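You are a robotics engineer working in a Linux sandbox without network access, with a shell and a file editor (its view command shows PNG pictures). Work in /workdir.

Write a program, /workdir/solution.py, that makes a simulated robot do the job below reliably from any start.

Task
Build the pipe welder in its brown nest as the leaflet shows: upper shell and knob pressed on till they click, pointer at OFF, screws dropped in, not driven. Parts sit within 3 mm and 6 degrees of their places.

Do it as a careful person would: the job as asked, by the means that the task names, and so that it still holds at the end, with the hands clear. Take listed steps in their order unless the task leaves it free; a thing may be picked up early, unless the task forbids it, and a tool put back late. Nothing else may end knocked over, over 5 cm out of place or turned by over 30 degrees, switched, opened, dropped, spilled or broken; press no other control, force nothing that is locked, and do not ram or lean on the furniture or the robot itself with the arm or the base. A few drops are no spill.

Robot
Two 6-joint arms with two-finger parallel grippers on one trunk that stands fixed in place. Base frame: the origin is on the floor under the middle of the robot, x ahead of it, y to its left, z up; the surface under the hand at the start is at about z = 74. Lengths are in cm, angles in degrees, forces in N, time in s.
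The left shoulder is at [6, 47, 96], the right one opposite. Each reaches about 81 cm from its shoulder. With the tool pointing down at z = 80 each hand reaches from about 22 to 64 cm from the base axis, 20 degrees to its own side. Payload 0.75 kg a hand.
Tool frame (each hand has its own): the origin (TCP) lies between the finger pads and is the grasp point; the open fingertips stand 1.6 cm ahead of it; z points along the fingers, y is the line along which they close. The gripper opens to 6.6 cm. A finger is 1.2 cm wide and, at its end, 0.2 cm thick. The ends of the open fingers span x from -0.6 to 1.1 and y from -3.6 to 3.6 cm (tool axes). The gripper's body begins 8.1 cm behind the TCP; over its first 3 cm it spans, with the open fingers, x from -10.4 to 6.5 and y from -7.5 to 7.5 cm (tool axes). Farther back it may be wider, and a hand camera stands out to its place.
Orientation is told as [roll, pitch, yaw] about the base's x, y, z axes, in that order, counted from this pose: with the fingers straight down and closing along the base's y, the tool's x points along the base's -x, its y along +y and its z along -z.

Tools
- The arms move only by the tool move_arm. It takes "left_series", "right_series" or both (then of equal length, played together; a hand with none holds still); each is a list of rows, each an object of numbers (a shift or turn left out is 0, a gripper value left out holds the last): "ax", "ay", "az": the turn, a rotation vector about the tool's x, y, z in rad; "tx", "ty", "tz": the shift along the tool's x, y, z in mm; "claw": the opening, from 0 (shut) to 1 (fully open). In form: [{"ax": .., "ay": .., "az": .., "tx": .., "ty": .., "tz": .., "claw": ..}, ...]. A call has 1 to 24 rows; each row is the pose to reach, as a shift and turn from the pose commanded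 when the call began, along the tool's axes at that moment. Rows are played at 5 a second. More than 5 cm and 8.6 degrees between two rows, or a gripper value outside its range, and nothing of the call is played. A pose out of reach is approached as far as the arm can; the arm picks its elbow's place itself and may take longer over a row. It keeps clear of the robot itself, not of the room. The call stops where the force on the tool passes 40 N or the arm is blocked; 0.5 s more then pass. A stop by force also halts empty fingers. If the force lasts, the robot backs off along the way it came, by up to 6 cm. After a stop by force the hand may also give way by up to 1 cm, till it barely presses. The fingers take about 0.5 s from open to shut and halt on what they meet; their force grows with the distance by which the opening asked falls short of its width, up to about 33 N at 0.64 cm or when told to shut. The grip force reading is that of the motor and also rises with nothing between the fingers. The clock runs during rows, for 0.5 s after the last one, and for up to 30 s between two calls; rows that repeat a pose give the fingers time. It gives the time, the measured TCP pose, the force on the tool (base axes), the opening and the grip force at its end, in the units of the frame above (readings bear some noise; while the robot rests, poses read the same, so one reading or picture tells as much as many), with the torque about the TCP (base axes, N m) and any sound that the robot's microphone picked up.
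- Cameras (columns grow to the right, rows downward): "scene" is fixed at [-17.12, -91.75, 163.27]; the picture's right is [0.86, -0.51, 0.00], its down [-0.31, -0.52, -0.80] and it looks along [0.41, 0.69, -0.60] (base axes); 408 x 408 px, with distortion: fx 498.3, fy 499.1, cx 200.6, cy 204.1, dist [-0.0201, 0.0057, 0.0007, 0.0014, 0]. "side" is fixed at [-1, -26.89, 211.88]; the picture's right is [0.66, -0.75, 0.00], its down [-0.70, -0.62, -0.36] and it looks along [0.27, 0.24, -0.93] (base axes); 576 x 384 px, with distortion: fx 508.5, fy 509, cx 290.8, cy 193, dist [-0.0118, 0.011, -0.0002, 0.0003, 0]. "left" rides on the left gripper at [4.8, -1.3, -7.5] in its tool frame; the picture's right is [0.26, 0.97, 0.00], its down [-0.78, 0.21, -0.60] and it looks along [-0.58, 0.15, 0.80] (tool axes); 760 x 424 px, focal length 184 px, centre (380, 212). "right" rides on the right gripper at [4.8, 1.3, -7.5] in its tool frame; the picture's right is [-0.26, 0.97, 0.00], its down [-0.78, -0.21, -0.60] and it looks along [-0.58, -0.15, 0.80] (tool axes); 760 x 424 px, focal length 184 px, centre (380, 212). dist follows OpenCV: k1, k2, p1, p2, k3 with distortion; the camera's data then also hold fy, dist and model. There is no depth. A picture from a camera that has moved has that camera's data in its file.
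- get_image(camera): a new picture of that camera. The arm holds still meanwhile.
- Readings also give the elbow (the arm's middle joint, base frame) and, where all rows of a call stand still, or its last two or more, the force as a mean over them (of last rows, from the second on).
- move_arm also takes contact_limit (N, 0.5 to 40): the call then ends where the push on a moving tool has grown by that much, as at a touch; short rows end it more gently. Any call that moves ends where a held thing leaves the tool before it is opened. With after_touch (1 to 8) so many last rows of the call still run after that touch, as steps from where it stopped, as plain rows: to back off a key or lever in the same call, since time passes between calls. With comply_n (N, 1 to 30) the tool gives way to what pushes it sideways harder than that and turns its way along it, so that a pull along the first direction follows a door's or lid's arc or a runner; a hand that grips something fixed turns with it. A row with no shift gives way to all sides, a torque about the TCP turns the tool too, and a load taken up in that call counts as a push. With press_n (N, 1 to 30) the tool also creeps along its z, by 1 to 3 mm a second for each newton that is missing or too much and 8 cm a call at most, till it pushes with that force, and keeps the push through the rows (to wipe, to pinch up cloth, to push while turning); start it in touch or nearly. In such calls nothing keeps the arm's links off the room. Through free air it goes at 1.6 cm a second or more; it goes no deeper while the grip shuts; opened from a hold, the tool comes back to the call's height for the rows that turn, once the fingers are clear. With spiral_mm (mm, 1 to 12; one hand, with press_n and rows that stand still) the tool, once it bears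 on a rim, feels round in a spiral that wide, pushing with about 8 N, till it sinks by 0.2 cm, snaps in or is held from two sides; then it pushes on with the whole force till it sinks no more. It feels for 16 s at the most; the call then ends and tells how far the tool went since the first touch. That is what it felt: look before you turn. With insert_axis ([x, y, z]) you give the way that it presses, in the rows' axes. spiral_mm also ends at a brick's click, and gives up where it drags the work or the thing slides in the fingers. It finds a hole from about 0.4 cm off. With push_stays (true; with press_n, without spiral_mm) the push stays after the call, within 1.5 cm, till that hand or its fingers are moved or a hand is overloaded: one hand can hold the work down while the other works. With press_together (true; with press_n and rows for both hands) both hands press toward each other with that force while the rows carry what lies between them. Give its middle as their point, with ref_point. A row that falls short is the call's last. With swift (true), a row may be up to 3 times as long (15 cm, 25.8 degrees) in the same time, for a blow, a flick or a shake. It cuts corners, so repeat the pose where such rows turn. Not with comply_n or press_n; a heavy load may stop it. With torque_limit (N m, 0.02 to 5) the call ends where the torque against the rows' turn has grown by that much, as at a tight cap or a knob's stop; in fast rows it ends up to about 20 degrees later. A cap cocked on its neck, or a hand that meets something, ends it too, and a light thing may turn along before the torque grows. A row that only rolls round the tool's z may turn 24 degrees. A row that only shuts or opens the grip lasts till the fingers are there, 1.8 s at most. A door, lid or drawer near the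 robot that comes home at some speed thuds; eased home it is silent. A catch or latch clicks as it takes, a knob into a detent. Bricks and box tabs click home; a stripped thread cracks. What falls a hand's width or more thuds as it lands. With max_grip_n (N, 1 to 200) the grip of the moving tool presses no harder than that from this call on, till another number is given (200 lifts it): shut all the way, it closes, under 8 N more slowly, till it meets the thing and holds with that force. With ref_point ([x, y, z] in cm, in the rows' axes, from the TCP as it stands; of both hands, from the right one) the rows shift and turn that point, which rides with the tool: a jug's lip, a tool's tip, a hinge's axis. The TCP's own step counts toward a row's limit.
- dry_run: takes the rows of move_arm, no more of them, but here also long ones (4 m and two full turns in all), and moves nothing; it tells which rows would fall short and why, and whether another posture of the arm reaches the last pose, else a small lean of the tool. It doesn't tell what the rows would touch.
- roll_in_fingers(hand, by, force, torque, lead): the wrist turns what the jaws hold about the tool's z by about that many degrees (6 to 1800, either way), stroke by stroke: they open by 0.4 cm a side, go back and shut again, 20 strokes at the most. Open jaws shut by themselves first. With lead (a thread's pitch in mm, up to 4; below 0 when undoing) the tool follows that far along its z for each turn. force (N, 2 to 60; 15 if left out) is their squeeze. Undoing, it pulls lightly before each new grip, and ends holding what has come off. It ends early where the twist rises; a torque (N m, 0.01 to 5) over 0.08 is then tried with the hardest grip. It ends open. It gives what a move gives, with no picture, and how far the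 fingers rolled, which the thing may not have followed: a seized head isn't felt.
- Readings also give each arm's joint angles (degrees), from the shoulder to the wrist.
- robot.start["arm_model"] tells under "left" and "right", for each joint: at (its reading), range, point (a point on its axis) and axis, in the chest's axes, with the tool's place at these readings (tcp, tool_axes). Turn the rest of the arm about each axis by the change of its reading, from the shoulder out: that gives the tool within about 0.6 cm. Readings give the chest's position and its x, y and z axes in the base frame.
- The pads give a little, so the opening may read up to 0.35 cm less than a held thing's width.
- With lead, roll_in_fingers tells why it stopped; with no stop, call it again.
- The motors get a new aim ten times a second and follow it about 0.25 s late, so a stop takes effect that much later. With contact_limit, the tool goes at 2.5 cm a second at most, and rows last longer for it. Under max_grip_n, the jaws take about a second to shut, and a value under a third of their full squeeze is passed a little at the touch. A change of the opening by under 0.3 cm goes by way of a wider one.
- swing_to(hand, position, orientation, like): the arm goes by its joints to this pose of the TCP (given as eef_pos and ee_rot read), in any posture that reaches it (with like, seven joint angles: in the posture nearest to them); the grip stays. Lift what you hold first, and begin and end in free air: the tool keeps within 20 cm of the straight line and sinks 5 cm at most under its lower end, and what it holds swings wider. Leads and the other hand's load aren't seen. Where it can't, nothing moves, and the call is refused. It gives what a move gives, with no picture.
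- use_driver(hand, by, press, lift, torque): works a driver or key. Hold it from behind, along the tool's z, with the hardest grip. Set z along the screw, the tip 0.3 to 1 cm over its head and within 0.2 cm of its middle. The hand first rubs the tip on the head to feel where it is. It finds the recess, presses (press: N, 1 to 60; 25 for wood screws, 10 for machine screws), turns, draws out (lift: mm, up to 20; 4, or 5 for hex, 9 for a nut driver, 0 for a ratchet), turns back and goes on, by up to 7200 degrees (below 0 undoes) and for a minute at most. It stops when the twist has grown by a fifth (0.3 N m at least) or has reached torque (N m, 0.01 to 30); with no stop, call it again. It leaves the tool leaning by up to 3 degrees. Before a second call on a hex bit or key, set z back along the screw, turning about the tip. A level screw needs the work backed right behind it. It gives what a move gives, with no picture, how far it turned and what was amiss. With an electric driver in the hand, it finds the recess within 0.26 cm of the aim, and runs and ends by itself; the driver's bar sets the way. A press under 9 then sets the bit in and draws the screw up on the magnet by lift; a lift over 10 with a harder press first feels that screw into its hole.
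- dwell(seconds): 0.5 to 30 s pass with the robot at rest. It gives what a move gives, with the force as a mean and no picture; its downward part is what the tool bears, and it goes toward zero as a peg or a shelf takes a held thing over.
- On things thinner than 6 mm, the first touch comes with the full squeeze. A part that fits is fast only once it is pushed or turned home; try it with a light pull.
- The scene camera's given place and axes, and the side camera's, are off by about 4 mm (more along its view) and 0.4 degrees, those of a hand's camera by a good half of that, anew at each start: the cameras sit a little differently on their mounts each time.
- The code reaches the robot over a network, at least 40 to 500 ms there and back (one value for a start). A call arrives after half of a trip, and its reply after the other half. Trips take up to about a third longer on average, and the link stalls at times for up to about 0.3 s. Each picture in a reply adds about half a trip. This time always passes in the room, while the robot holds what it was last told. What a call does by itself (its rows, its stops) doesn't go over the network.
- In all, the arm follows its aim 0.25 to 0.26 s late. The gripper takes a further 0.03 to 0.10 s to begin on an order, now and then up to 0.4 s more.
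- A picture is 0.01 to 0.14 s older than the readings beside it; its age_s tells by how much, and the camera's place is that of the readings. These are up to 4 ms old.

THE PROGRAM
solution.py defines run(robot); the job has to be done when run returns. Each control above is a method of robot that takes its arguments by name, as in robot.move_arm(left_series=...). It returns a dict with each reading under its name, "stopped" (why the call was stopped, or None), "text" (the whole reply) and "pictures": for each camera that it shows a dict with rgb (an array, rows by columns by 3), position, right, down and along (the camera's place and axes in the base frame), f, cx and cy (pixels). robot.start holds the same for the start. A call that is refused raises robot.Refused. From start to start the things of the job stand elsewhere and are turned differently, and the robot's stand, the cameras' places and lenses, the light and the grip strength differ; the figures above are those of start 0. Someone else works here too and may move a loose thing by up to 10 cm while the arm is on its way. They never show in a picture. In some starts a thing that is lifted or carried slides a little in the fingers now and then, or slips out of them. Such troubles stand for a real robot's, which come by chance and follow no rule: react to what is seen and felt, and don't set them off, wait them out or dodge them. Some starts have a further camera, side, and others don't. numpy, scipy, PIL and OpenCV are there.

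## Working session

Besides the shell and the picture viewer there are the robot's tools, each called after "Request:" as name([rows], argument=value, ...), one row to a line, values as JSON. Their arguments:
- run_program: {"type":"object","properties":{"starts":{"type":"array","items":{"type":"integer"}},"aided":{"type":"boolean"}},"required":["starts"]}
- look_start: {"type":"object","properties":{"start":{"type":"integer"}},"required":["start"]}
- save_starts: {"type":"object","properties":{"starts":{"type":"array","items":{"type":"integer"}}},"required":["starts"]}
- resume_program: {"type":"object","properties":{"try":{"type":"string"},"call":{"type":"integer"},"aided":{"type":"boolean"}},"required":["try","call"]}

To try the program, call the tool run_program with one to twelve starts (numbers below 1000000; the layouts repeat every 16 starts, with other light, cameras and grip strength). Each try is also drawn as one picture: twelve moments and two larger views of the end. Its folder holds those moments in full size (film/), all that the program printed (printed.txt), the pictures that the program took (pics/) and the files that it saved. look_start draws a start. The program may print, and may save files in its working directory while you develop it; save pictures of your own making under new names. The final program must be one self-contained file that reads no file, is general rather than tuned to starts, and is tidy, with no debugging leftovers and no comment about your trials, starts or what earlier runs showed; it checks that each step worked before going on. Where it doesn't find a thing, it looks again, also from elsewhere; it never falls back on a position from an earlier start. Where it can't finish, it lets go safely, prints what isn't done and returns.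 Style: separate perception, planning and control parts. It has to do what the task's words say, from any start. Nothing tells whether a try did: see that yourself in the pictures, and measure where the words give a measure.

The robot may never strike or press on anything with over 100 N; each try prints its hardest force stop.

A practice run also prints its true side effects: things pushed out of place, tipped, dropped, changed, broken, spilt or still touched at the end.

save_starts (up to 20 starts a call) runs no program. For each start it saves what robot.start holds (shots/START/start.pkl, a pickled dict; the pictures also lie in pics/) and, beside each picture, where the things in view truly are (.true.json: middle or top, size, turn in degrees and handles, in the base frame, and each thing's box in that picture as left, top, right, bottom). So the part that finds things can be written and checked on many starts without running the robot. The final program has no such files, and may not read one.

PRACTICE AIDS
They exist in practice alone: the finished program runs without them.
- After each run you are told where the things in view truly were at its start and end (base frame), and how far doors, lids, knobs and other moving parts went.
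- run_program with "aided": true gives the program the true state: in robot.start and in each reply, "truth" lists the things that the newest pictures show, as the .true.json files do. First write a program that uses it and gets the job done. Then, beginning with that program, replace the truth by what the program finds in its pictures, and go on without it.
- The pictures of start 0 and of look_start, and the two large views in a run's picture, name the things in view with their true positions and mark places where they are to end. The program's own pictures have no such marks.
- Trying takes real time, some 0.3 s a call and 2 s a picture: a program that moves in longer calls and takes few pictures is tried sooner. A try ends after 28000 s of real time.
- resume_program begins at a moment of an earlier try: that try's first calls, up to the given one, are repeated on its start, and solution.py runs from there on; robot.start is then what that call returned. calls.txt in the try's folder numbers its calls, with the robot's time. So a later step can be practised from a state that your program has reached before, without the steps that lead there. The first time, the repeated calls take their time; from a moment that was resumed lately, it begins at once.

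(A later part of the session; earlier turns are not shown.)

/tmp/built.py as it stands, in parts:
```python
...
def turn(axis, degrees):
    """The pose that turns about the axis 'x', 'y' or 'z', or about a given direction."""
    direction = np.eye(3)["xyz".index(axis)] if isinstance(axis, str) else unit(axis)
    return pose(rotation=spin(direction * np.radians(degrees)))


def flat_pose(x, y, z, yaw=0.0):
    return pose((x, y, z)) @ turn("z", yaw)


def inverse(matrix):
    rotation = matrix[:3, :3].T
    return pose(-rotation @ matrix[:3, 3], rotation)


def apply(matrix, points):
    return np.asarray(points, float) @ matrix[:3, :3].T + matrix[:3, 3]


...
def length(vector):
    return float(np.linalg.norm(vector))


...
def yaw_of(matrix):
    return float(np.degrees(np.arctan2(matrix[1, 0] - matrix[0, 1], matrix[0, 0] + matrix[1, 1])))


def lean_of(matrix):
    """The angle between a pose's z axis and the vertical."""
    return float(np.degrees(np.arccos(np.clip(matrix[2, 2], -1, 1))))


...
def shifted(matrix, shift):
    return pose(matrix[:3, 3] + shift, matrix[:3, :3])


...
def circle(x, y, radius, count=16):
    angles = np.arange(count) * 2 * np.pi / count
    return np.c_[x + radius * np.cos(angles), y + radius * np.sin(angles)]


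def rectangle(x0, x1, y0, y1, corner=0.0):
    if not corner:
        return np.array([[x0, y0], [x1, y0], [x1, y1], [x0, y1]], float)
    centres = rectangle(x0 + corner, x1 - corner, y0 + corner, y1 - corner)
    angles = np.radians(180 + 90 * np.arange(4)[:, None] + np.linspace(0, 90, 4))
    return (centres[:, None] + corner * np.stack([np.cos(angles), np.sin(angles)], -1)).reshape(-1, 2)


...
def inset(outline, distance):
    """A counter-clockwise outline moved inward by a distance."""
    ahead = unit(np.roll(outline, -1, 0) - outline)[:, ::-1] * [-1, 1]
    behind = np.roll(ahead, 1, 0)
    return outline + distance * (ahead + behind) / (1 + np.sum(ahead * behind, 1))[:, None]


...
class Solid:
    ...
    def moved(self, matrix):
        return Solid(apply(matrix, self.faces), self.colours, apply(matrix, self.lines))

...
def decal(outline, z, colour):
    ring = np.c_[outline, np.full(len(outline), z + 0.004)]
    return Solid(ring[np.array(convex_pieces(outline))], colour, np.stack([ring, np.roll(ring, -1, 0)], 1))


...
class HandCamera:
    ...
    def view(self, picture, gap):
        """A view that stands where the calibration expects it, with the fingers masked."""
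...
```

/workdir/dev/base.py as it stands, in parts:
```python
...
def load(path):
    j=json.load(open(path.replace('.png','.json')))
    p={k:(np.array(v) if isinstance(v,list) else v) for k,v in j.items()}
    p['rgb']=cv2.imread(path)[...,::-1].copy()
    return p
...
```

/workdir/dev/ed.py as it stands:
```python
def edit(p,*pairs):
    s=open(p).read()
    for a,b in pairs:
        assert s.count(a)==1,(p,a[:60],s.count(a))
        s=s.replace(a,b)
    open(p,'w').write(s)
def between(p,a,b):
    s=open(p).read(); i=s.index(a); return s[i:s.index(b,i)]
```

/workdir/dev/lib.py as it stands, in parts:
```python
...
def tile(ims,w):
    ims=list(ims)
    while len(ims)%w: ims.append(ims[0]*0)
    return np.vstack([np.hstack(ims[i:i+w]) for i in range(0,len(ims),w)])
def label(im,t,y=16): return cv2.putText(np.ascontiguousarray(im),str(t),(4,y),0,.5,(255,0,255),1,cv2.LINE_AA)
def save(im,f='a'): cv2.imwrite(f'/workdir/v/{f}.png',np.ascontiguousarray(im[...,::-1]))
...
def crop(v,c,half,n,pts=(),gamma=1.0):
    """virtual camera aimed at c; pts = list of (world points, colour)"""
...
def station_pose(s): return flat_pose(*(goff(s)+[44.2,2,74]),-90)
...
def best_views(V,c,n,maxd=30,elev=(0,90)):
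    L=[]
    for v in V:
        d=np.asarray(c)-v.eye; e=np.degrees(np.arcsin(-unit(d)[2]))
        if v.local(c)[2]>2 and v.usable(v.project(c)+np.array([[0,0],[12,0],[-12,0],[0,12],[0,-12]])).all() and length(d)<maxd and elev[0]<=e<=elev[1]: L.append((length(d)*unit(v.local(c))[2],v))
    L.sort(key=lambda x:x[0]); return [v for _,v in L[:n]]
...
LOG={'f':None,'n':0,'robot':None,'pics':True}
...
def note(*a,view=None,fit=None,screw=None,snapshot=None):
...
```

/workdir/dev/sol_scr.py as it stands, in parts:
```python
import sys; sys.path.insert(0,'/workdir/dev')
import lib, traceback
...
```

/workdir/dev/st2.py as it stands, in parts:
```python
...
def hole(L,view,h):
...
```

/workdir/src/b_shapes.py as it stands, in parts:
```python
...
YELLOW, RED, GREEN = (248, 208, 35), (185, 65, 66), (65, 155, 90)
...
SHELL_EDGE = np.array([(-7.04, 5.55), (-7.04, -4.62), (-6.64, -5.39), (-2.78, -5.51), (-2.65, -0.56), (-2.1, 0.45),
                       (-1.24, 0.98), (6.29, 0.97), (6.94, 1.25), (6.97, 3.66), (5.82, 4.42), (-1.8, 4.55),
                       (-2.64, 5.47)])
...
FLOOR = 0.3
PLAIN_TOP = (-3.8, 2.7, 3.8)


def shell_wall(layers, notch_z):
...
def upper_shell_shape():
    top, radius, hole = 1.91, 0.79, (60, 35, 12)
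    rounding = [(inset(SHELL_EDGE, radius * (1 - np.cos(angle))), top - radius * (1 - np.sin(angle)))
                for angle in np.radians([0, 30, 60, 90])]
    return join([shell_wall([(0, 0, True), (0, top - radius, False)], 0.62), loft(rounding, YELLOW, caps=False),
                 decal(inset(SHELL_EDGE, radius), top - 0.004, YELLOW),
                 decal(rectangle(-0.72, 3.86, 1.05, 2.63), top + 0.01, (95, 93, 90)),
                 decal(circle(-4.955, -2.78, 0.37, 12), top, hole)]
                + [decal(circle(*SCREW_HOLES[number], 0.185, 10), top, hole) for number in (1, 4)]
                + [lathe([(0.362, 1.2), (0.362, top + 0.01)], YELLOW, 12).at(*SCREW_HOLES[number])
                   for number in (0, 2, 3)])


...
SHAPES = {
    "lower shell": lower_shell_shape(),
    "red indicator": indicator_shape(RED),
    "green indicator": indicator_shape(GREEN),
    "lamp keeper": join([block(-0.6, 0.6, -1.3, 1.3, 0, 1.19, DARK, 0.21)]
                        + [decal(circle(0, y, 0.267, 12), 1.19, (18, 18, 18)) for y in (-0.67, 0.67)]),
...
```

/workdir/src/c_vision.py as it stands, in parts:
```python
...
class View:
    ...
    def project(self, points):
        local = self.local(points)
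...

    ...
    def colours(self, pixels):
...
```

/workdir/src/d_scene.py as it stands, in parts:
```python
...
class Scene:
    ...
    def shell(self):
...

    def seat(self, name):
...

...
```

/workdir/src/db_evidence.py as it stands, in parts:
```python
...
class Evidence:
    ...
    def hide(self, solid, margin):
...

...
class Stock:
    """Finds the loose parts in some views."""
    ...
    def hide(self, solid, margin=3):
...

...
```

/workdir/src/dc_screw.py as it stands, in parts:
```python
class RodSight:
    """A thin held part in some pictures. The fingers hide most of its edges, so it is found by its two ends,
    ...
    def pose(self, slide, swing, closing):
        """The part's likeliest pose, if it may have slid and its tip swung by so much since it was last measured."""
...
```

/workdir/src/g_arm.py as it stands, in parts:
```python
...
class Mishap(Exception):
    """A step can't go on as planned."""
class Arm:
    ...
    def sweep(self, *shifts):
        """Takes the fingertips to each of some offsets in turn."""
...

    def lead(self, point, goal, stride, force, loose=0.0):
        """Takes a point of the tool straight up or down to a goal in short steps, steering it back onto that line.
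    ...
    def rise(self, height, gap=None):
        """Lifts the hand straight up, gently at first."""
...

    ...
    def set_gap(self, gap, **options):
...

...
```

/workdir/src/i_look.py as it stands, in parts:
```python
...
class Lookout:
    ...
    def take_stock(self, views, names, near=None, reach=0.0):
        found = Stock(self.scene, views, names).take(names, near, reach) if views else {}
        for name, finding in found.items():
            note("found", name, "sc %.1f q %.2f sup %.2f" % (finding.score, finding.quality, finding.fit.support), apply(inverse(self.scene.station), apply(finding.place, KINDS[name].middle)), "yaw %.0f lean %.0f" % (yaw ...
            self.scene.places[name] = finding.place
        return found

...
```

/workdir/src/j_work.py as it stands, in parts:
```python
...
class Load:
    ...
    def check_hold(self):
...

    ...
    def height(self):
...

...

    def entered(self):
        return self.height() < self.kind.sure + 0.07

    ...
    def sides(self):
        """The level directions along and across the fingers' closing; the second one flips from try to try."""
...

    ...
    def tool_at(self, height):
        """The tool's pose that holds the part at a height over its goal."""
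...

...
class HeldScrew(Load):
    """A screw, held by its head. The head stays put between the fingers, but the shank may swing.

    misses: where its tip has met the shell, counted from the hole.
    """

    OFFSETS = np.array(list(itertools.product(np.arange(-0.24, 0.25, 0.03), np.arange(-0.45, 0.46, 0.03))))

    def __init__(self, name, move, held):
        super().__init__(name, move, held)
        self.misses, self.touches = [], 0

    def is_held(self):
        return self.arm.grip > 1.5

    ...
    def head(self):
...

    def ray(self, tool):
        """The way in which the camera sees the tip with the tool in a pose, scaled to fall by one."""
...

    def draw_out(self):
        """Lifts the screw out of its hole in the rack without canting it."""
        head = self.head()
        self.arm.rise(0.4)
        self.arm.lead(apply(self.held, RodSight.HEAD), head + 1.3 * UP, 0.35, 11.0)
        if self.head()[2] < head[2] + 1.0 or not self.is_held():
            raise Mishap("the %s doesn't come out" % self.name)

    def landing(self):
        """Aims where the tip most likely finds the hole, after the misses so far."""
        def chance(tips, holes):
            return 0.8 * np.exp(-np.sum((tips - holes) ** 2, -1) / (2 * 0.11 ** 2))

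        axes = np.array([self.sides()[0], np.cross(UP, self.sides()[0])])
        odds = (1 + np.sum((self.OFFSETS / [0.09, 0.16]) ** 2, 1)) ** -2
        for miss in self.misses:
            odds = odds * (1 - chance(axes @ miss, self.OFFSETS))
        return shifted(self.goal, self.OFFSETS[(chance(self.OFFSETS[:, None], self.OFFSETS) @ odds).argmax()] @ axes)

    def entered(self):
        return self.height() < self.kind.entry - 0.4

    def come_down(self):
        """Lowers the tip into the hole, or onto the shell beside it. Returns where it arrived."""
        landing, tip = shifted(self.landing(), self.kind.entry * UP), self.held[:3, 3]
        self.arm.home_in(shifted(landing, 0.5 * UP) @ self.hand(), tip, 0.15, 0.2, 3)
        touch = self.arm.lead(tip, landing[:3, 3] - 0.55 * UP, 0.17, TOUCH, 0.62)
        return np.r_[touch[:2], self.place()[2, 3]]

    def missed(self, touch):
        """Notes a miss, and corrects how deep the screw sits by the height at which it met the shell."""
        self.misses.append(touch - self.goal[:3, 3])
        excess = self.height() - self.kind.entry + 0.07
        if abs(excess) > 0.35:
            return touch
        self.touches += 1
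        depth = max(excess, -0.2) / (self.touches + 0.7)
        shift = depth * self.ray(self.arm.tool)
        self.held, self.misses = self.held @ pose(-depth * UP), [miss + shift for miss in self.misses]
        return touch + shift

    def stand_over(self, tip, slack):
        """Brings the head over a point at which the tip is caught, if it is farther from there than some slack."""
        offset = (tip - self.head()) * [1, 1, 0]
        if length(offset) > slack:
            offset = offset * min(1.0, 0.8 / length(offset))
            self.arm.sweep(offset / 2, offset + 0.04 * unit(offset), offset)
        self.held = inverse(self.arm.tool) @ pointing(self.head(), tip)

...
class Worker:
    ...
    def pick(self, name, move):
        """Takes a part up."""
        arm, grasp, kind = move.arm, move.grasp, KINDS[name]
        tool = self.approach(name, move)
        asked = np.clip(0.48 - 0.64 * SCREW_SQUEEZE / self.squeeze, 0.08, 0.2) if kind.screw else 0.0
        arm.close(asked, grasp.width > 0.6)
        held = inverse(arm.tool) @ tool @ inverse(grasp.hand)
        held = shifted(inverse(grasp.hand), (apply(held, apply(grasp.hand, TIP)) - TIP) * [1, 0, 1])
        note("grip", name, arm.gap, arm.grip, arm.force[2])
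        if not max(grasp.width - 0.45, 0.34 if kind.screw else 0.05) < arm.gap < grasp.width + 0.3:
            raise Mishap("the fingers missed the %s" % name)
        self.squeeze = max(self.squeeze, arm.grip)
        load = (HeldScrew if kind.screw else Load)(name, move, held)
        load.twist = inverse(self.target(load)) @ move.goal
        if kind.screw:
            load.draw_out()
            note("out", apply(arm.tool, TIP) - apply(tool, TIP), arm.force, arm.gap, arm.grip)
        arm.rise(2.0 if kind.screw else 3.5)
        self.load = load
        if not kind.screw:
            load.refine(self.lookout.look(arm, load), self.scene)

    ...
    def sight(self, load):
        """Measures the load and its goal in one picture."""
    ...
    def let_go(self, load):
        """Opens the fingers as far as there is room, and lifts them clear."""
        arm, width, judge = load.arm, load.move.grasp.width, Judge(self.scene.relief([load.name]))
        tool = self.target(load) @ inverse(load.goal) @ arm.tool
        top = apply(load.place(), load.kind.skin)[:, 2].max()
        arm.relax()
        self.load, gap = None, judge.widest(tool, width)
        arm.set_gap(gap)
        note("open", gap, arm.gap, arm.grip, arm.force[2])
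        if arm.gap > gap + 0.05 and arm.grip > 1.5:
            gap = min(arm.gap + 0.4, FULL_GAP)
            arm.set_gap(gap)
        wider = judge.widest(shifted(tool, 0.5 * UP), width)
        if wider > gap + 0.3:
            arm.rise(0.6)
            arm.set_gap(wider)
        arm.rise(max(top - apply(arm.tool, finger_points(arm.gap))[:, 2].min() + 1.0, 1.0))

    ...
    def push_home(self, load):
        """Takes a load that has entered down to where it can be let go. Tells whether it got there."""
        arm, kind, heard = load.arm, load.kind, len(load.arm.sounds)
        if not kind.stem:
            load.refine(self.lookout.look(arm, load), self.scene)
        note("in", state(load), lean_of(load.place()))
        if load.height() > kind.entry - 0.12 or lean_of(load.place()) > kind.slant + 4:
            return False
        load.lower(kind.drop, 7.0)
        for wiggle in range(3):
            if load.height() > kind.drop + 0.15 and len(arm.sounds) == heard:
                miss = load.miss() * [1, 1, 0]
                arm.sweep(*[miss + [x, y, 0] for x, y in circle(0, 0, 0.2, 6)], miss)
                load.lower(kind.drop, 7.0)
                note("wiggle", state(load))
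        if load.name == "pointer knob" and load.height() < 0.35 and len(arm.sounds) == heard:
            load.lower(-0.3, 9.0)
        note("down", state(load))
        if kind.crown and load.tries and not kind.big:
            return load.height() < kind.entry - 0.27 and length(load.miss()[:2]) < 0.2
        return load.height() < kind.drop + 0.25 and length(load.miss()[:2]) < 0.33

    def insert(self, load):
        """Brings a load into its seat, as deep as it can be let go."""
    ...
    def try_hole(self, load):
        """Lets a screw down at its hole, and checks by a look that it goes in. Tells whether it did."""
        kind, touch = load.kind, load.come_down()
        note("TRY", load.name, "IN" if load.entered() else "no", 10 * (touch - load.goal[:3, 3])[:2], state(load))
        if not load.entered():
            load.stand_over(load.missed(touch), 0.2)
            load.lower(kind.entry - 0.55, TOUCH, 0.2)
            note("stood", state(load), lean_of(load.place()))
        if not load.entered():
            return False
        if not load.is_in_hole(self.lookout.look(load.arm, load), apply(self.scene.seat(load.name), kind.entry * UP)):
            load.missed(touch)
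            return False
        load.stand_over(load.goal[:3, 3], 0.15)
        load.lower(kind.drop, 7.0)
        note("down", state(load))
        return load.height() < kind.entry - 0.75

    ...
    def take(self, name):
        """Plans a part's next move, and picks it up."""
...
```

```bash
cd /workdir; cat > /tmp/e2.py <<'EOF'
import sys; sys.path.insert(0,'/workdir/dev')
from ed import *
W='/workdir/src/j_work.py'
edit(W,
('''    misses: where its tip has met the shell, counted from the hole.
''','''    misses: where its tip has come down in vain, counted from the hole, and how widely that rules the hole out.
'''),
('np.arange(-0.45, 0.46, 0.03)','np.arange(-0.6, 0.61, 0.03)'),
(between(W,'    def draw_out(self):','    def entered(self):\n        return self.height() < self.kind.entry - 0.4'),
'''    def draw_out(self):
        """Lifts the screw out of its hole in the rack without canting it, and shakes it where it jams."""
        arm, clear = self.arm, self.head() + 1.3 * UP
        arm.rise(0.4)
        for force in (7.0, 8.0, 10.0, 13.0):
            arm.lead(apply(self.held, RodSight.HEAD), clear, 0.35, force)
            self.check_hold()
            if self.head()[2] > clear[2] - 0.3:
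                return
            note("jammed", self.head() - clear, arm.force)
            arm.sweep(*np.c_[circle(0, 0, 0.3, 6), np.zeros(6)], np.zeros(3))
        raise Mishap("the %s doesn't come out" % self.name)

    def landing(self):
        """Aims where the tip most likely finds the hole, after the misses so far.

        The flatter the camera sees it, the less sure its place is along the line of sight.
        """
        def chance(tips, holes, width=self.CATCH):
            return 0.8 * np.exp(-np.sum((tips - holes) ** 2, -1) / (2 * width ** 2))

        axes = np.array([self.sides()[0], np.cross(UP, self.sides()[0])])
        doubts = [0.09, 0.16 * np.clip(length(self.ray(self.tool_at(0))[:2]), 1, 2)]
        odds = (1 + np.sum((self.OFFSETS / doubts) ** 2, 1)) ** -2
        for miss, width in self.misses:
            odds = odds * (1 - chance(axes @ miss, self.OFFSETS, width))
        return shifted(self.goal, self.OFFSETS[(chance(self.OFFSETS[:, None], self.OFFSETS) @ odds).argmax()] @ axes)

'''),
('''    OFFSETS = np.array(list(itertools''','''    CATCH = 0.11
    OFFSETS = np.array(list(itertools'''),
(between(W,'    def missed(self, touch):','    def stand_over('),
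'''    def missed(self, touch, width=CATCH):
        """Notes a miss, and corrects how deep the screw sits by the height at which it met the shell."""
        self.misses.append((touch - self.goal[:3, 3], width))
        excess = self.height() - self.kind.entry + 0.07
        if not -0.35 < excess < 0.8:
            return touch
        self.touches = 1 if excess > 0.3 else self.touches + 1
        depth = max(excess, -0.2) / (self.touches + 0.7)
        shift = depth * self.ray(self.arm.tool)
        self.held = self.held @ pose(-depth * UP)
        self.misses = [(miss + shift, width) for miss, width in self.misses]
        return touch + shift

'''),
('''            load.missed(touch)
            return False
''','''            load.missed(touch, 0.2)
            return False
'''),
('''            load.draw_out()
            note("out"''','''            load.draw_out()
            if arm.gap < 0.34:
                arm.set_gap(0)
            note("out"'''),
('''        if arm.gap > gap + 0.05 and arm.grip > 1.5:
            gap = min(arm.gap + 0.4, FULL_GAP)
''','''        if arm.grip > 1.5:
            gap = min(max(arm.gap, gap) + 0.4, FULL_GAP)
'''),
('''        if kind.crown and load.tries and not kind.big:
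''','''        if load.tries and kind.stands and kind.entry < 0.8 and not kind.buttons:
'''),
)
EOF
python /tmp/e2.py; cat > dev/t_lie2.py <<'EOF'
from lib import *
import lib, pickle
LOG['f']=open('/dev/null','w'); LOG['pics']=False
D=sum((pickle.load(open('/tmp/lie%s.pkl'%r,'rb')) for r in('031','029','026')),[])
ims=[]
for d in D:
    sc=d['scene']; M=sc.station@inverse(station_pose(d['s'])); T={tuple(np.round(x[1],1)):x for x in d['truth']}
    t0=time.time(); S=Stock(sc,d['views'],[d['name']]); f=S.take([d['name']],d['near'],16).get(d['name'])
    for x in T.values():
        c=apply(M,x[1]); V=best_views(d['views'],c,2)
        print(d['run'],len(d['views']),apply(inverse(sc.station),c),x[2:],'near %.1f'%length((c-d['near'])[:2]),f and ((apply(f.place,KINDS[d['name']].middle)-c),round(f.score,2),round(f.quality,2),round(f.fit.support,2)),'%.1fs'%(time.time()-t0))
        for v in V[:1]: ims.append(label(crop(v,c,3,240),d['run'][:3]+d['run'][9:]))
save(tile(ims,5))
EOF
cd dev; python t_lie2.py
```

```text
031_start46 c419 5 [ 3.3 -8.9  0.2] (-5.0, 86) near 3.9 None 1.8s
031_start47 c424 5 [4.  0.9 5. ] (-145.0, 85) near 1.1 None 1.9s
031_start48 c394 5 [-0.4  2.8  1.2] (-99.0, 86) near 4.2 (array([ 0.096, -0.057,  0.06 ]), 0.22, 0.36, 0.55) 2.0s
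029_start44 c1179 5 [ 3.8 -8.3  0.7] (94.0, 61) near 3.1 None 1.7s
029_start46 c1104 5 [10.5 -5.6  1.2] (-72.0, 86) near 0.5 None 1.6s
029_start46 c1299 5 [10.5 -5.6  1.2] (-72.0, 86) near 9.1 (array([6.958, 0.414, 3.91 ]), 0.14, 0.38, 0.35) 1.7s
029_start46 c1299 5 [21.8 -0.9  0.2] (2.0, 86) near 8.8 (array([ 2.258, 11.714,  4.91 ]), 0.14, 0.38, 0.35) 1.8s
029_start47 c945 5 [10.9 -4.3  1.2] (117.0, 86) near 0.8 None 1.8s
029_start52 c1197 5 [-2.2 -2.   1.2] (-47.0, 86) near 9.8 None 1.9s
029_start52 c1197 5 [  3.  -11.5   0.2] (131.0, 86) near 1.3 None 1.9s
029_start55 c790 5 [ 9.6 -4.4  1.2] (-152.0, 86) near 0.5 None 1.8s
029_start55 c965 5 [ 9.6 -4.4  1.2] (-152.0, 86) near 5.2 None 1.7s
029_start55 c965 5 [14.1 -2.3  1.2] (137.0, 86) near 0.4 None 1.7s
026_start32 c884 5 [ 2.8 -9.2  0.2] (64.0, 86) near 4.4 None 1.7s
026_start32 c1134 5 [ 2.8 -9.2  0.2] (64.0, 86) near 5.0 None 1.6s
026_start32 c1134 5 [ 8.7 -4.2  1.2] (158.0, 86) near 4.1 None 1.6s
026_start33 c688 5 [-1.3 -3.5  1.2] (152.0, 86) near 0.9 None 1.7s
026_start33 c898 5 [-1.3 -3.5  1.2] (152.0, 86) near 11.4 None 1.6s
026_start33 c898 5 [ 7.3 11.5  0.5] (-132.0, 98) near 16.7 None 1.6s
```

View /workdir/v/a.png

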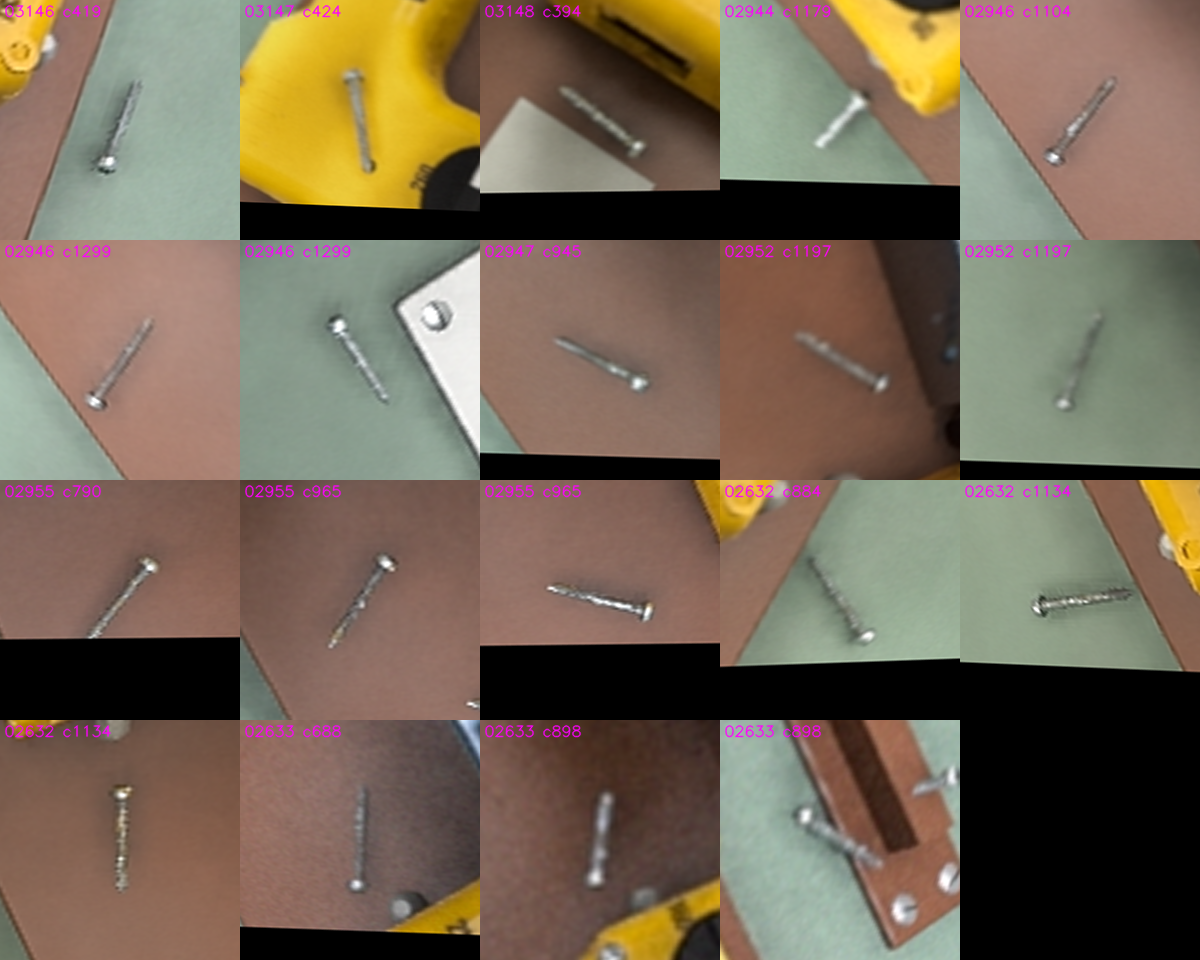

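```bash
cd /workdir; cat >> src/dc_screw.py <<'EOF'


class Litter(Stock):
    """Finds a fallen screw. It shows as a short grey streak, unlike the ground round it, with one end thicker."""

    CELL = 0.125
    PATTERN = np.array([(along, 0, 0.1) for along in np.linspace(-1.15, 1.25, 10)]
                       + [(along, side, -0.04) for along in np.linspace(-1.2, 0.6, 6) for side in (-0.36, 0.36)]
                       + [(along, side, 0.03) for along in (1.12, 1.28) for side in (-0.17, 0.17)]
                       + [(along, side, -0.06) for along in (-1.15, -0.95) for side in (-0.22, 0.22)]
                       + [(along, 0, -0.1) for along in (-2.0, -1.7, -1.5, 1.55, 1.75, 2.0)]
                       + [(1.2, side, -0.04) for side in (-0.5, 0.5)])

    def __init__(self, scene, views, name):
        super().__init__(scene, views, [name])
        self.name, self.streaks = name, [self._streaks(evidence) for evidence in self.evidences]
        self.points[..., 2] = scene.station[2, 3] + 0.25 + self.ground.height(self.points.reshape(-1, 3), 0.0)[0].reshape(
            self.points.shape[:2])

    @staticmethod
    def _streaks(evidence):
        """How much each pixel looks like a thin grey thing."""
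        rgb = evidence.rgb.clip(0, 255).astype(np.uint8)
        own, ground = rgb.astype(np.float32), cv2.medianBlur(rgb, 15).astype(np.float32)
        level = ground.mean(2) + 20
        tints = [np.ptp(colours, axis=2) / (colours.max(2) + 20) for colours in (own, ground)]
        contrast = np.hypot((own - ground).mean(2) / level / 0.25, (tints[1] - tints[0]).clip(0) / (0.03 + 0.4 * tints[1]))
        grey = np.clip((0.12 + 0.9 * tints[1] - tints[0]) / 0.1, 0, 1) * np.clip((own.max(2) - 45) / 25, 0, 1)
        return contrast.clip(0, 1) * grey * np.clip(evidence.surprise / 0.12, 0, 1).astype(np.float32)

    def _seen(self, points):
        """How clearly the views show a streak at some points."""
        total, weight = 0.0, 0.1
        for evidence, streaks in zip(self.evidences, self.streaks):
            worth = evidence.worth(points)[1]
            total = total + worth * cv2.remap(streaks, evidence.view.project(points).astype(np.float32), None, cv2.INTER_LINEAR)
            weight = weight + worth
        return total / weight

    def _scores(self, guesses):
        """The scores of rows with a screw's middle, and the yaw and the slope toward its head."""
        yaws, slopes = guesses[:, 3], guesses[:, 4]
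        axes = np.stack([np.c_[np.cos(yaws) * np.cos(slopes), np.sin(yaws) * np.cos(slopes), np.sin(slopes)],
                         np.c_[-np.sin(yaws), np.cos(yaws), 0 * yaws]], 1)
        return self._seen(guesses[:, None, :3] + self.PATTERN[:, :2] @ axes) @ self.PATTERN[:, 2]

    def _improve(self, guess):
        """The best score near a guess, and the pose that has it. A screw mostly lies flat on the ground."""
        flat = guess
        for step in (1, 1, 0.6, 0.6, 0.35, 0.35, 0.2):
            guesses = guess + step * np.array(list(itertools.product((0, -1, 1), repeat=5))) * [0.15, 0.15, 0.2, 0.12, 0.18]
            scores = self._scores(guesses) - 0.12 * np.abs(guesses - flat) @ [0, 0, 1, 0, 1]
            guess = guesses[scores.argmax()]
        place = flat_pose(*guess[:3], np.degrees(guess[3])) @ turn("y", 90 - np.degrees(guess[4]))
        return scores.max(), place @ pose(-KINDS[self.name].middle)

    def find(self, near=None, reach=0.0):
        """The best score and the pose of the screw."""
        points = self.points
        if near is not None:
            rows, columns = np.nonzero(np.linalg.norm((points - near)[..., :2], axis=2) < reach + 2)
            points = points[rows.min():rows.max() + 1, columns.min():columns.max() + 1]
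        chart, yaws, scores = self._seen(points).astype(np.float32), np.arange(0, 360, 10), []
        for yaw in yaws:
            kernel = np.zeros((35, 35), np.float32)
            cells = np.rint(self.PATTERN[:, :2] @ turn("z", -yaw)[:2, :2] / self.CELL).astype(int) + 17
            np.add.at(kernel, (cells[:, 1], cells[:, 0]), self.PATTERN[:, 2])
            scores.append(cv2.filter2D(chart, -1, kernel))
        best, yaws, found = np.max(scores, 0), yaws[np.argmax(scores, 0)] + yaw_of(self.scene.station), []
        for peak in range(5):
            cell = np.unravel_index(best.argmax(), best.shape)
            found += [self._improve(np.r_[points[cell] - 0.03 * UP, np.radians(yaws[cell] + flip), 0.05]) for flip in (0, 180)]
            best[np.linalg.norm((points - points[cell])[..., :2], axis=2) < 1.5] = -1
        self.found, self.chart_ = found, chart
        return max(found, key=lambda item: item[0])
EOF
cat > dev/t_lie2.py <<'EOF'
from lib import *
import lib, pickle
LOG['f']=open('/dev/null','w'); LOG['pics']=False
D=sum((pickle.load(open('/tmp/lie%s.pkl'%r,'rb')) for r in('031','029','026')),[])
ims=[]; ch=[]
for d in D:
    sc=d['scene']; M=sc.station@inverse(station_pose(d['s'])); T={tuple(np.round(x[1],1)):x for x in d['truth']}
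    t0=time.time(); S=Litter(sc,d['views'],d['name']); s,p=S.find(d['near'],16); K=KINDS[d['name']]
    C=[apply(M,x[1]) for x in T.values()]; m=apply(p,K.middle); c=min(C,key=lambda c:length(c-m))
    fl=[(round(a,2),np.round(apply(inverse(sc.station),apply(q,K.middle)),1).tolist()) for a,q in S.found if min(length(apply(q,K.middle)-c) for c in C)>1.5]
    flip=max([a for a,q in S.found if length(apply(q,K.middle)-m)<1 and q[:3,2]@p[:3,2]<0],default=0)
    print(d['run'],'%.2f flip %.2f'%(s,flip),m-c,'lean %.0f'%lean_of(p),'false',max(fl),'%.1fs'%(time.time()-t0))
    for v in best_views(d['views'],m,1): ims.append(label(crop(v,m,3,240,[(apply(p,[[0,0,0],[0,0,1.3]]),(255,0,0)),(apply(p,[[0,0,2.6]]),(0,0,255))]),d['run'][:3]+d['run'][9:]))
    ch.append(cv2.resize(np.dstack([(S.chart_.clip(0,1)*255).astype(np.uint8)]*3),(240,240),interpolation=cv2.INTER_AREA))
save(np.vstack([tile(ims,5),tile(ch,5)]))
EOF
cd dev; python t_lie2.py
```

```text
031_start46 c419 0.51 flip 0.46 [11.025 -7.92   4.787] lean 84 false (np.float64(0.51), [11.2, 2.1, 5.0]) 3.2s
031_start47 c424 0.99 flip 0.83 [-0.025  0.068  0.053] lean 85 false (np.float64(0.62), [11.3, 2.1, 5.0]) 3.0s
031_start48 c394 0.97 flip 0.85 [ 0.04  -0.055  0.02 ] lean 87 false (np.float64(0.57), [11.4, 2.2, 4.8]) 2.7s
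029_start44 c1179 0.82 flip 0.59 [-0.007  0.013 -0.08 ] lean 64 false (np.float64(0.6), [8.9, 1.4, 4.8]) 2.8s
029_start46 c1104 0.92 flip 0.75 [ 0.043 -0.023 -0.   ] lean 87 false (np.float64(0.55), [11.4, 2.2, 4.8]) 2.7s
029_start46 c1299 0.89 flip 0.77 [-0.017 -0.065  0.02 ] lean 87 false (np.float64(0.73), [-1.9, 2.7, 4.7]) 2.9s
029_start47 c945 0.96 flip 0.76 [-0.045 -0.005  0.02 ] lean 87 false (np.float64(0.57), [11.4, 2.1, 5.0]) 2.7s
029_start52 c1197 0.77 flip 0.61 [0.058 0.008 0.03 ] lean 85 false (np.float64(0.67), [11.4, 2.2, 4.9]) 2.8s
029_start55 c790 0.99 flip 0.87 [-0.077 -0.055  0.02 ] lean 85 false (np.float64(0.56), [-2.0, 2.6, 4.7]) 2.7s
029_start55 c965 1.01 flip 0.82 [-0.017  0.012  0.02 ] lean 87 false (np.float64(0.57), [10.8, 2.5, 5.0]) 2.8s
026_start32 c884 0.60 flip 0.53 [11.218 -8.872  4.455] lean 79 false (np.float64(0.6), [11.4, 2.2, 4.7]) 2.9s
026_start32 c1134 1.01 flip 0.85 [ 0.009 -0.049  0.05 ] lean 87 false (np.float64(0.5), [-3.0, 2.7, 4.6]) 2.8s
026_start33 c688 0.92 flip 0.77 [0.087 0.127 0.02 ] lean 87 false (np.float64(0.68), [8.8, 1.4, 5.0]) 2.7s
026_start33 c898 0.72 flip 0.66 [0.072 0.125 0.05 ] lean 87 false (np.float64(0.59), [11.4, 2.2, 4.9]) 2.6s
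```

View /workdir/v/a.png

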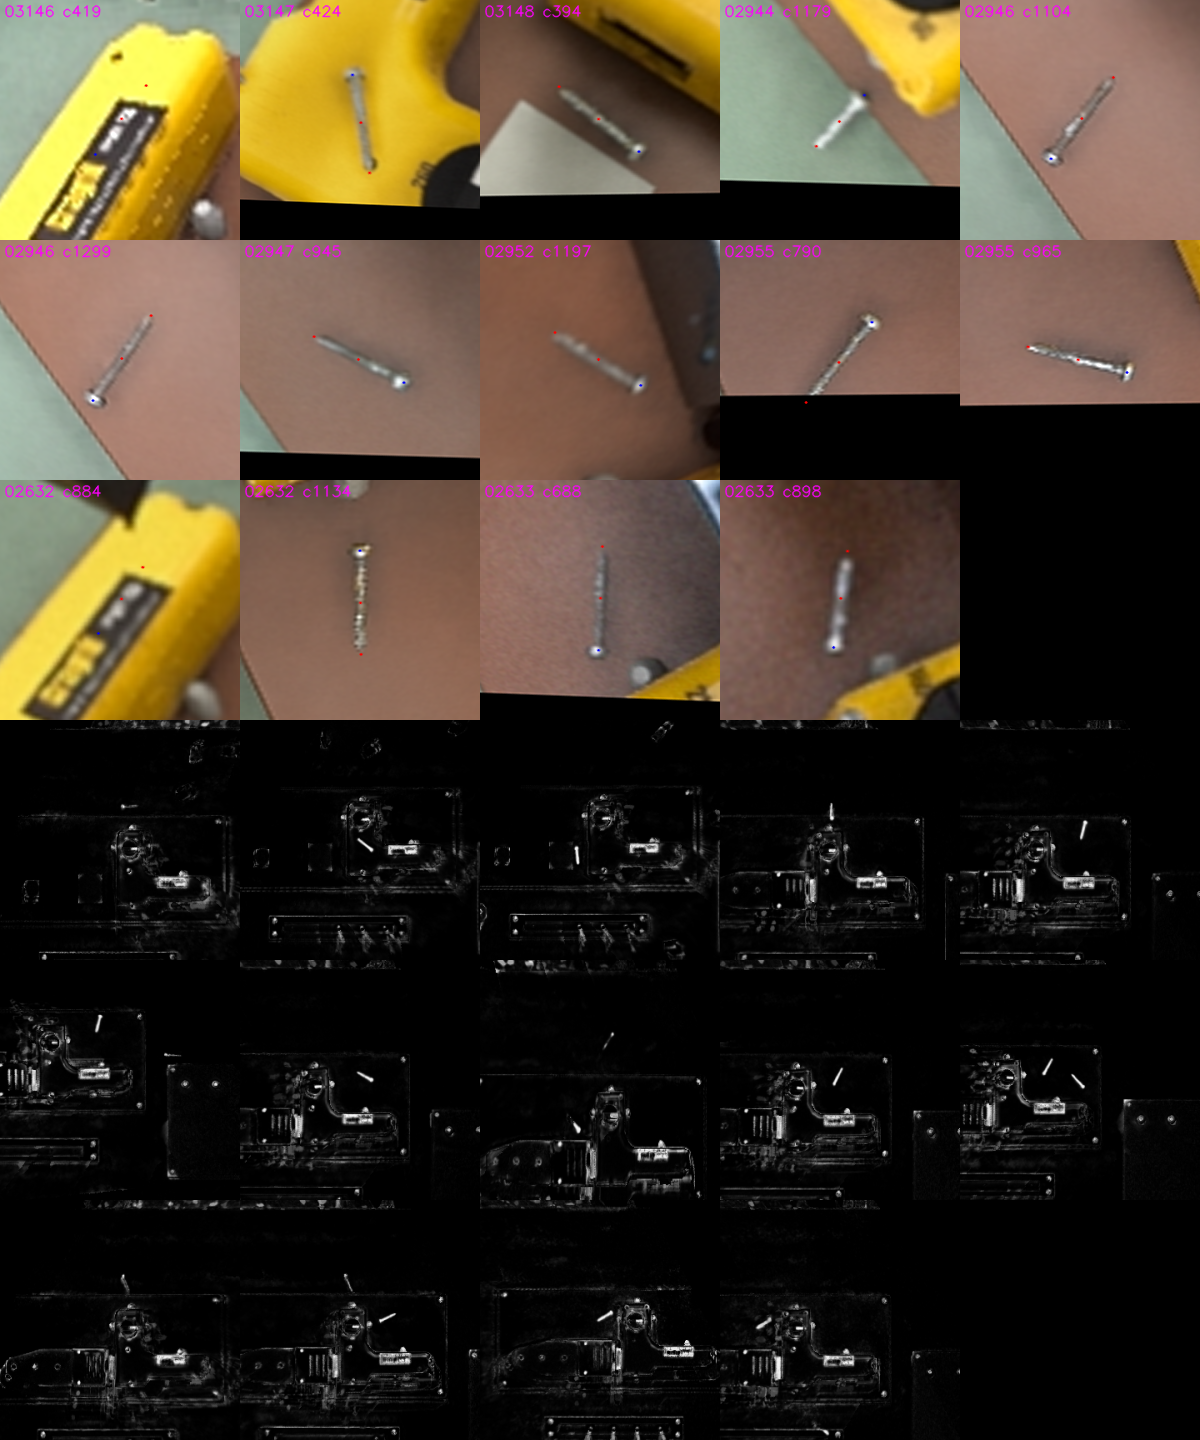

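```bash
cd /workdir; cat > /tmp/e3.py <<'EOF'
import sys; sys.path.insert(0,'/workdir/dev')
from ed import *
edit('/workdir/src/b_shapes.py',
('''PLAIN_TOP = (-3.8, 2.7, 3.8)
''','''PLAIN_TOP = (-3.8, 2.7, 3.8)
LABEL = decal(rectangle(-0.72, 3.86, 1.05, 2.63), 1.92, (95, 93, 90))
'''),
('''                 decal(inset(SHELL_EDGE, radius), top - 0.004, YELLOW),
                 decal(rectangle(-0.72, 3.86, 1.05, 2.63), top + 0.01, (95, 93, 90)),
''','''                 decal(inset(SHELL_EDGE, radius), top - 0.004, YELLOW), LABEL,
'''))
edit('/workdir/src/dc_screw.py',
('''        self.name, self.streaks = name, [self._streaks(evidence) for evidence in self.evidences]
''','''        self.hide(LABEL.moved(scene.seat("upper shell")) + SHAPES["heater unit"].moved(scene.seat("heater unit")), 1)
        self.name, self.streaks = name, [self._streaks(evidence) for evidence in self.evidences]
'''),
('''* grey * np.clip(evidence.surprise / 0.12, 0, 1).astype(np.float32)''','''* grey * np.clip(S0 + evidence.surprise / S1, 0, 1).astype(np.float32)'''),
('/ level / 0.25,','/ level / S2,'))
EOF
python /tmp/e3.py; cd dev; sed -i 's/^ims=\[\]; ch=\[\]/ims=[]; ch=[]; lib.S0,lib.S1,lib.S2=map(float,sys.argv[1:4])/' t_lie2.py; (python t_lie2.py 0.5 0.1 0.2 > /tmp/o1 & python t_lie2.py 1 0.1 0.18 > /tmp/o2; wait); cat /tmp/o1; echo; cat /tmp/o2
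```

```text
031_start46 c419 0.59 flip 0.45 [-0.04  -0.033 -0.22 ] lean 85 false (np.float64(0.47), [4.0, -2.9, 6.5]) 3.1s
031_start47 c424 0.94 flip 0.78 [0.005 0.038 0.053] lean 85 false (np.float64(0.52), [4.4, -3.0, 6.2]) 3.0s
031_start48 c394 0.47 flip 0.37 [-5.55  -4.58   5.268] lean 53 false (np.float64(0.47), [4.2, -2.8, 6.5]) 2.8s
029_start44 c1179 0.71 flip 0.56 [-0.022 -0.002 -0.22 ] lean 71 false (np.float64(0.45), [13.3, 1.3, 5.1]) 2.7s
029_start46 c1104 0.87 flip 0.70 [ 0.04  -0.023 -0.02 ] lean 87 false (np.float64(0.46), [3.2, -0.3, 5.4]) 2.8s
029_start46 c1299 0.83 flip 0.71 [-0.017 -0.065  0.02 ] lean 87 false (np.float64(0.47), [5.7, -4.1, 1.3]) 2.8s
029_start47 c945 0.87 flip 0.69 [-0.075  0.025  0.02 ] lean 87 false (np.float64(0.43), [11.8, 0.7, 1.5]) 2.7s
029_start52 c1197 0.76 flip 0.55 [0.055 0.01  0.02 ] lean 87 false (np.float64(0.65), [13.6, 1.3, 5.1]) 2.7s
029_start55 c790 0.90 flip 0.78 [-0.077 -0.055  0.02 ] lean 85 false (np.float64(0.52), [3.1, -0.1, 5.1]) 2.6s
029_start55 c965 0.91 flip 0.74 [-0.017  0.012  0.02 ] lean 87 false (np.float64(0.46), [10.1, 1.0, 1.2]) 2.7s
026_start32 c884 0.52 flip 0.34 [5.043 1.663 1.29 ] lean 85 false (np.float64(0.52), [1.0, -4.2, 1.5]) 2.6s
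026_start32 c1134 0.92 flip 0.75 [ 0.016 -0.049  0.05 ] lean 87 false (np.float64(0.48), [10.2, 0.9, 1.3]) 2.7s
026_start33 c688 0.86 flip 0.71 [0.087 0.127 0.02 ] lean 87 false (np.float64(0.5), [12.0, 1.0, 1.2]) 2.6s
026_start33 c898 0.60 flip 0.58 [0.072 0.147 0.06 ] lean 91 false (np.float64(0.43), [10.1, 0.8, 1.5]) 2.7s

031_start46 c419 0.58 flip 0.48 [ 0.003  0.077 -0.13 ] lean 87 false (np.float64(0.5), [3.7, -2.9, 6.6]) 3.0s
031_start47 c424 0.92 flip 0.77 [-0.002  0.068  0.053] lean 82 false (np.float64(0.55), [1.0, -4.2, 1.2]) 2.9s
031_start48 c394 0.55 flip 0.35 [-7.    -1.453  0.02 ] lean 87 false (np.float64(0.55), [1.1, -4.2, 1.2]) 2.8s
029_start44 c1179 0.61 flip 0.52 [-0.202  0.05  -0.48 ] lean 87 false (np.float64(0.45), [10.2, 0.8, 1.2]) 2.9s
029_start46 c1104 0.84 flip 0.68 [ 0.04  -0.023 -0.02 ] lean 87 false (np.float64(0.49), [5.8, -4.2, 1.2]) 2.8s
029_start46 c1299 0.79 flip 0.68 [-0.017 -0.065  0.02 ] lean 87 false (np.float64(0.54), [5.8, -4.2, 1.2]) 2.9s
029_start47 c945 0.82 flip 0.65 [-0.075  0.025  0.02 ] lean 87 false (np.float64(0.48), [10.1, 0.8, 1.2]) 2.8s
029_start52 c1197 0.72 flip 0.55 [0.047 0.01  0.02 ] lean 87 false (np.float64(0.55), [16.0, 4.5, 1.2]) 2.7s
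029_start55 c790 0.83 flip 0.70 [-0.077 -0.055  0.02 ] lean 85 false (np.float64(0.5), [6.3, 0.3, 1.2]) 2.6s
029_start55 c965 0.84 flip 0.69 [0.013 0.012 0.02 ] lean 87 false (np.float64(0.52), [10.1, 0.7, 1.2]) 2.6s
026_start32 c884 0.57 flip 0.42 [5.125 1.663 1.02 ] lean 87 false (np.float64(0.57), [1.0, -4.1, 1.2]) 2.7s
026_start32 c1134 0.85 flip 0.69 [ 0.009 -0.019  0.02 ] lean 87 false (np.float64(0.67), [1.2, 4.3, 4.8]) 2.7s
026_start33 c688 0.82 flip 0.68 [0.087 0.097 0.02 ] lean 87 false (np.float64(0.67), [15.3, 2.4, 4.2]) 2.6s
026_start33 c898 0.52 flip 0.51 [-0.127 -0.2    0.02 ] lean 77 false (np.float64(0.46), [5.8, -2.1, 1.2]) 2.7s
```

```bash
cd /workdir/dev; cat > /tmp/t3.py <<'EOF'
import sys; sys.path.insert(0,'/workdir/dev')
from lib import *
import lib, pickle, copy
LOG['f']=open('/dev/null','w'); LOG['pics']=False
lib.S0,lib.S1,lib.S2=0.5,0.1,0.2
D=sum((pickle.load(open('/tmp/lie%s.pkl'%r,'rb')) for r in('031','029','026')),[])
ims=[]
for d,k in ((D[0],0),(D[10],0),(D[7],1)):
    sc=d['scene']; M=sc.station@inverse(station_pose(d['s'])); T=list({tuple(np.round(x[1],1)):x for x in d['truth']}.values())
    S=Litter(sc,d['views'],d['name']); c=apply(M,T[k][1]); a=[];b=[]
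    for e,s in zip(S.evidences,S.streaks):
        a.append(label(crop(e.view,c,3,200),'%.2f'%e.worth(c[None])[1][0])); v=copy.copy(e.view); v.rgb=np.dstack([(s*255).astype(np.uint8)]*3); b.append(crop(v,c,3,200))
    ims+=a+b
save(tile(ims,5))
EOF
python /tmp/t3.py
```

```text
(no output)
```

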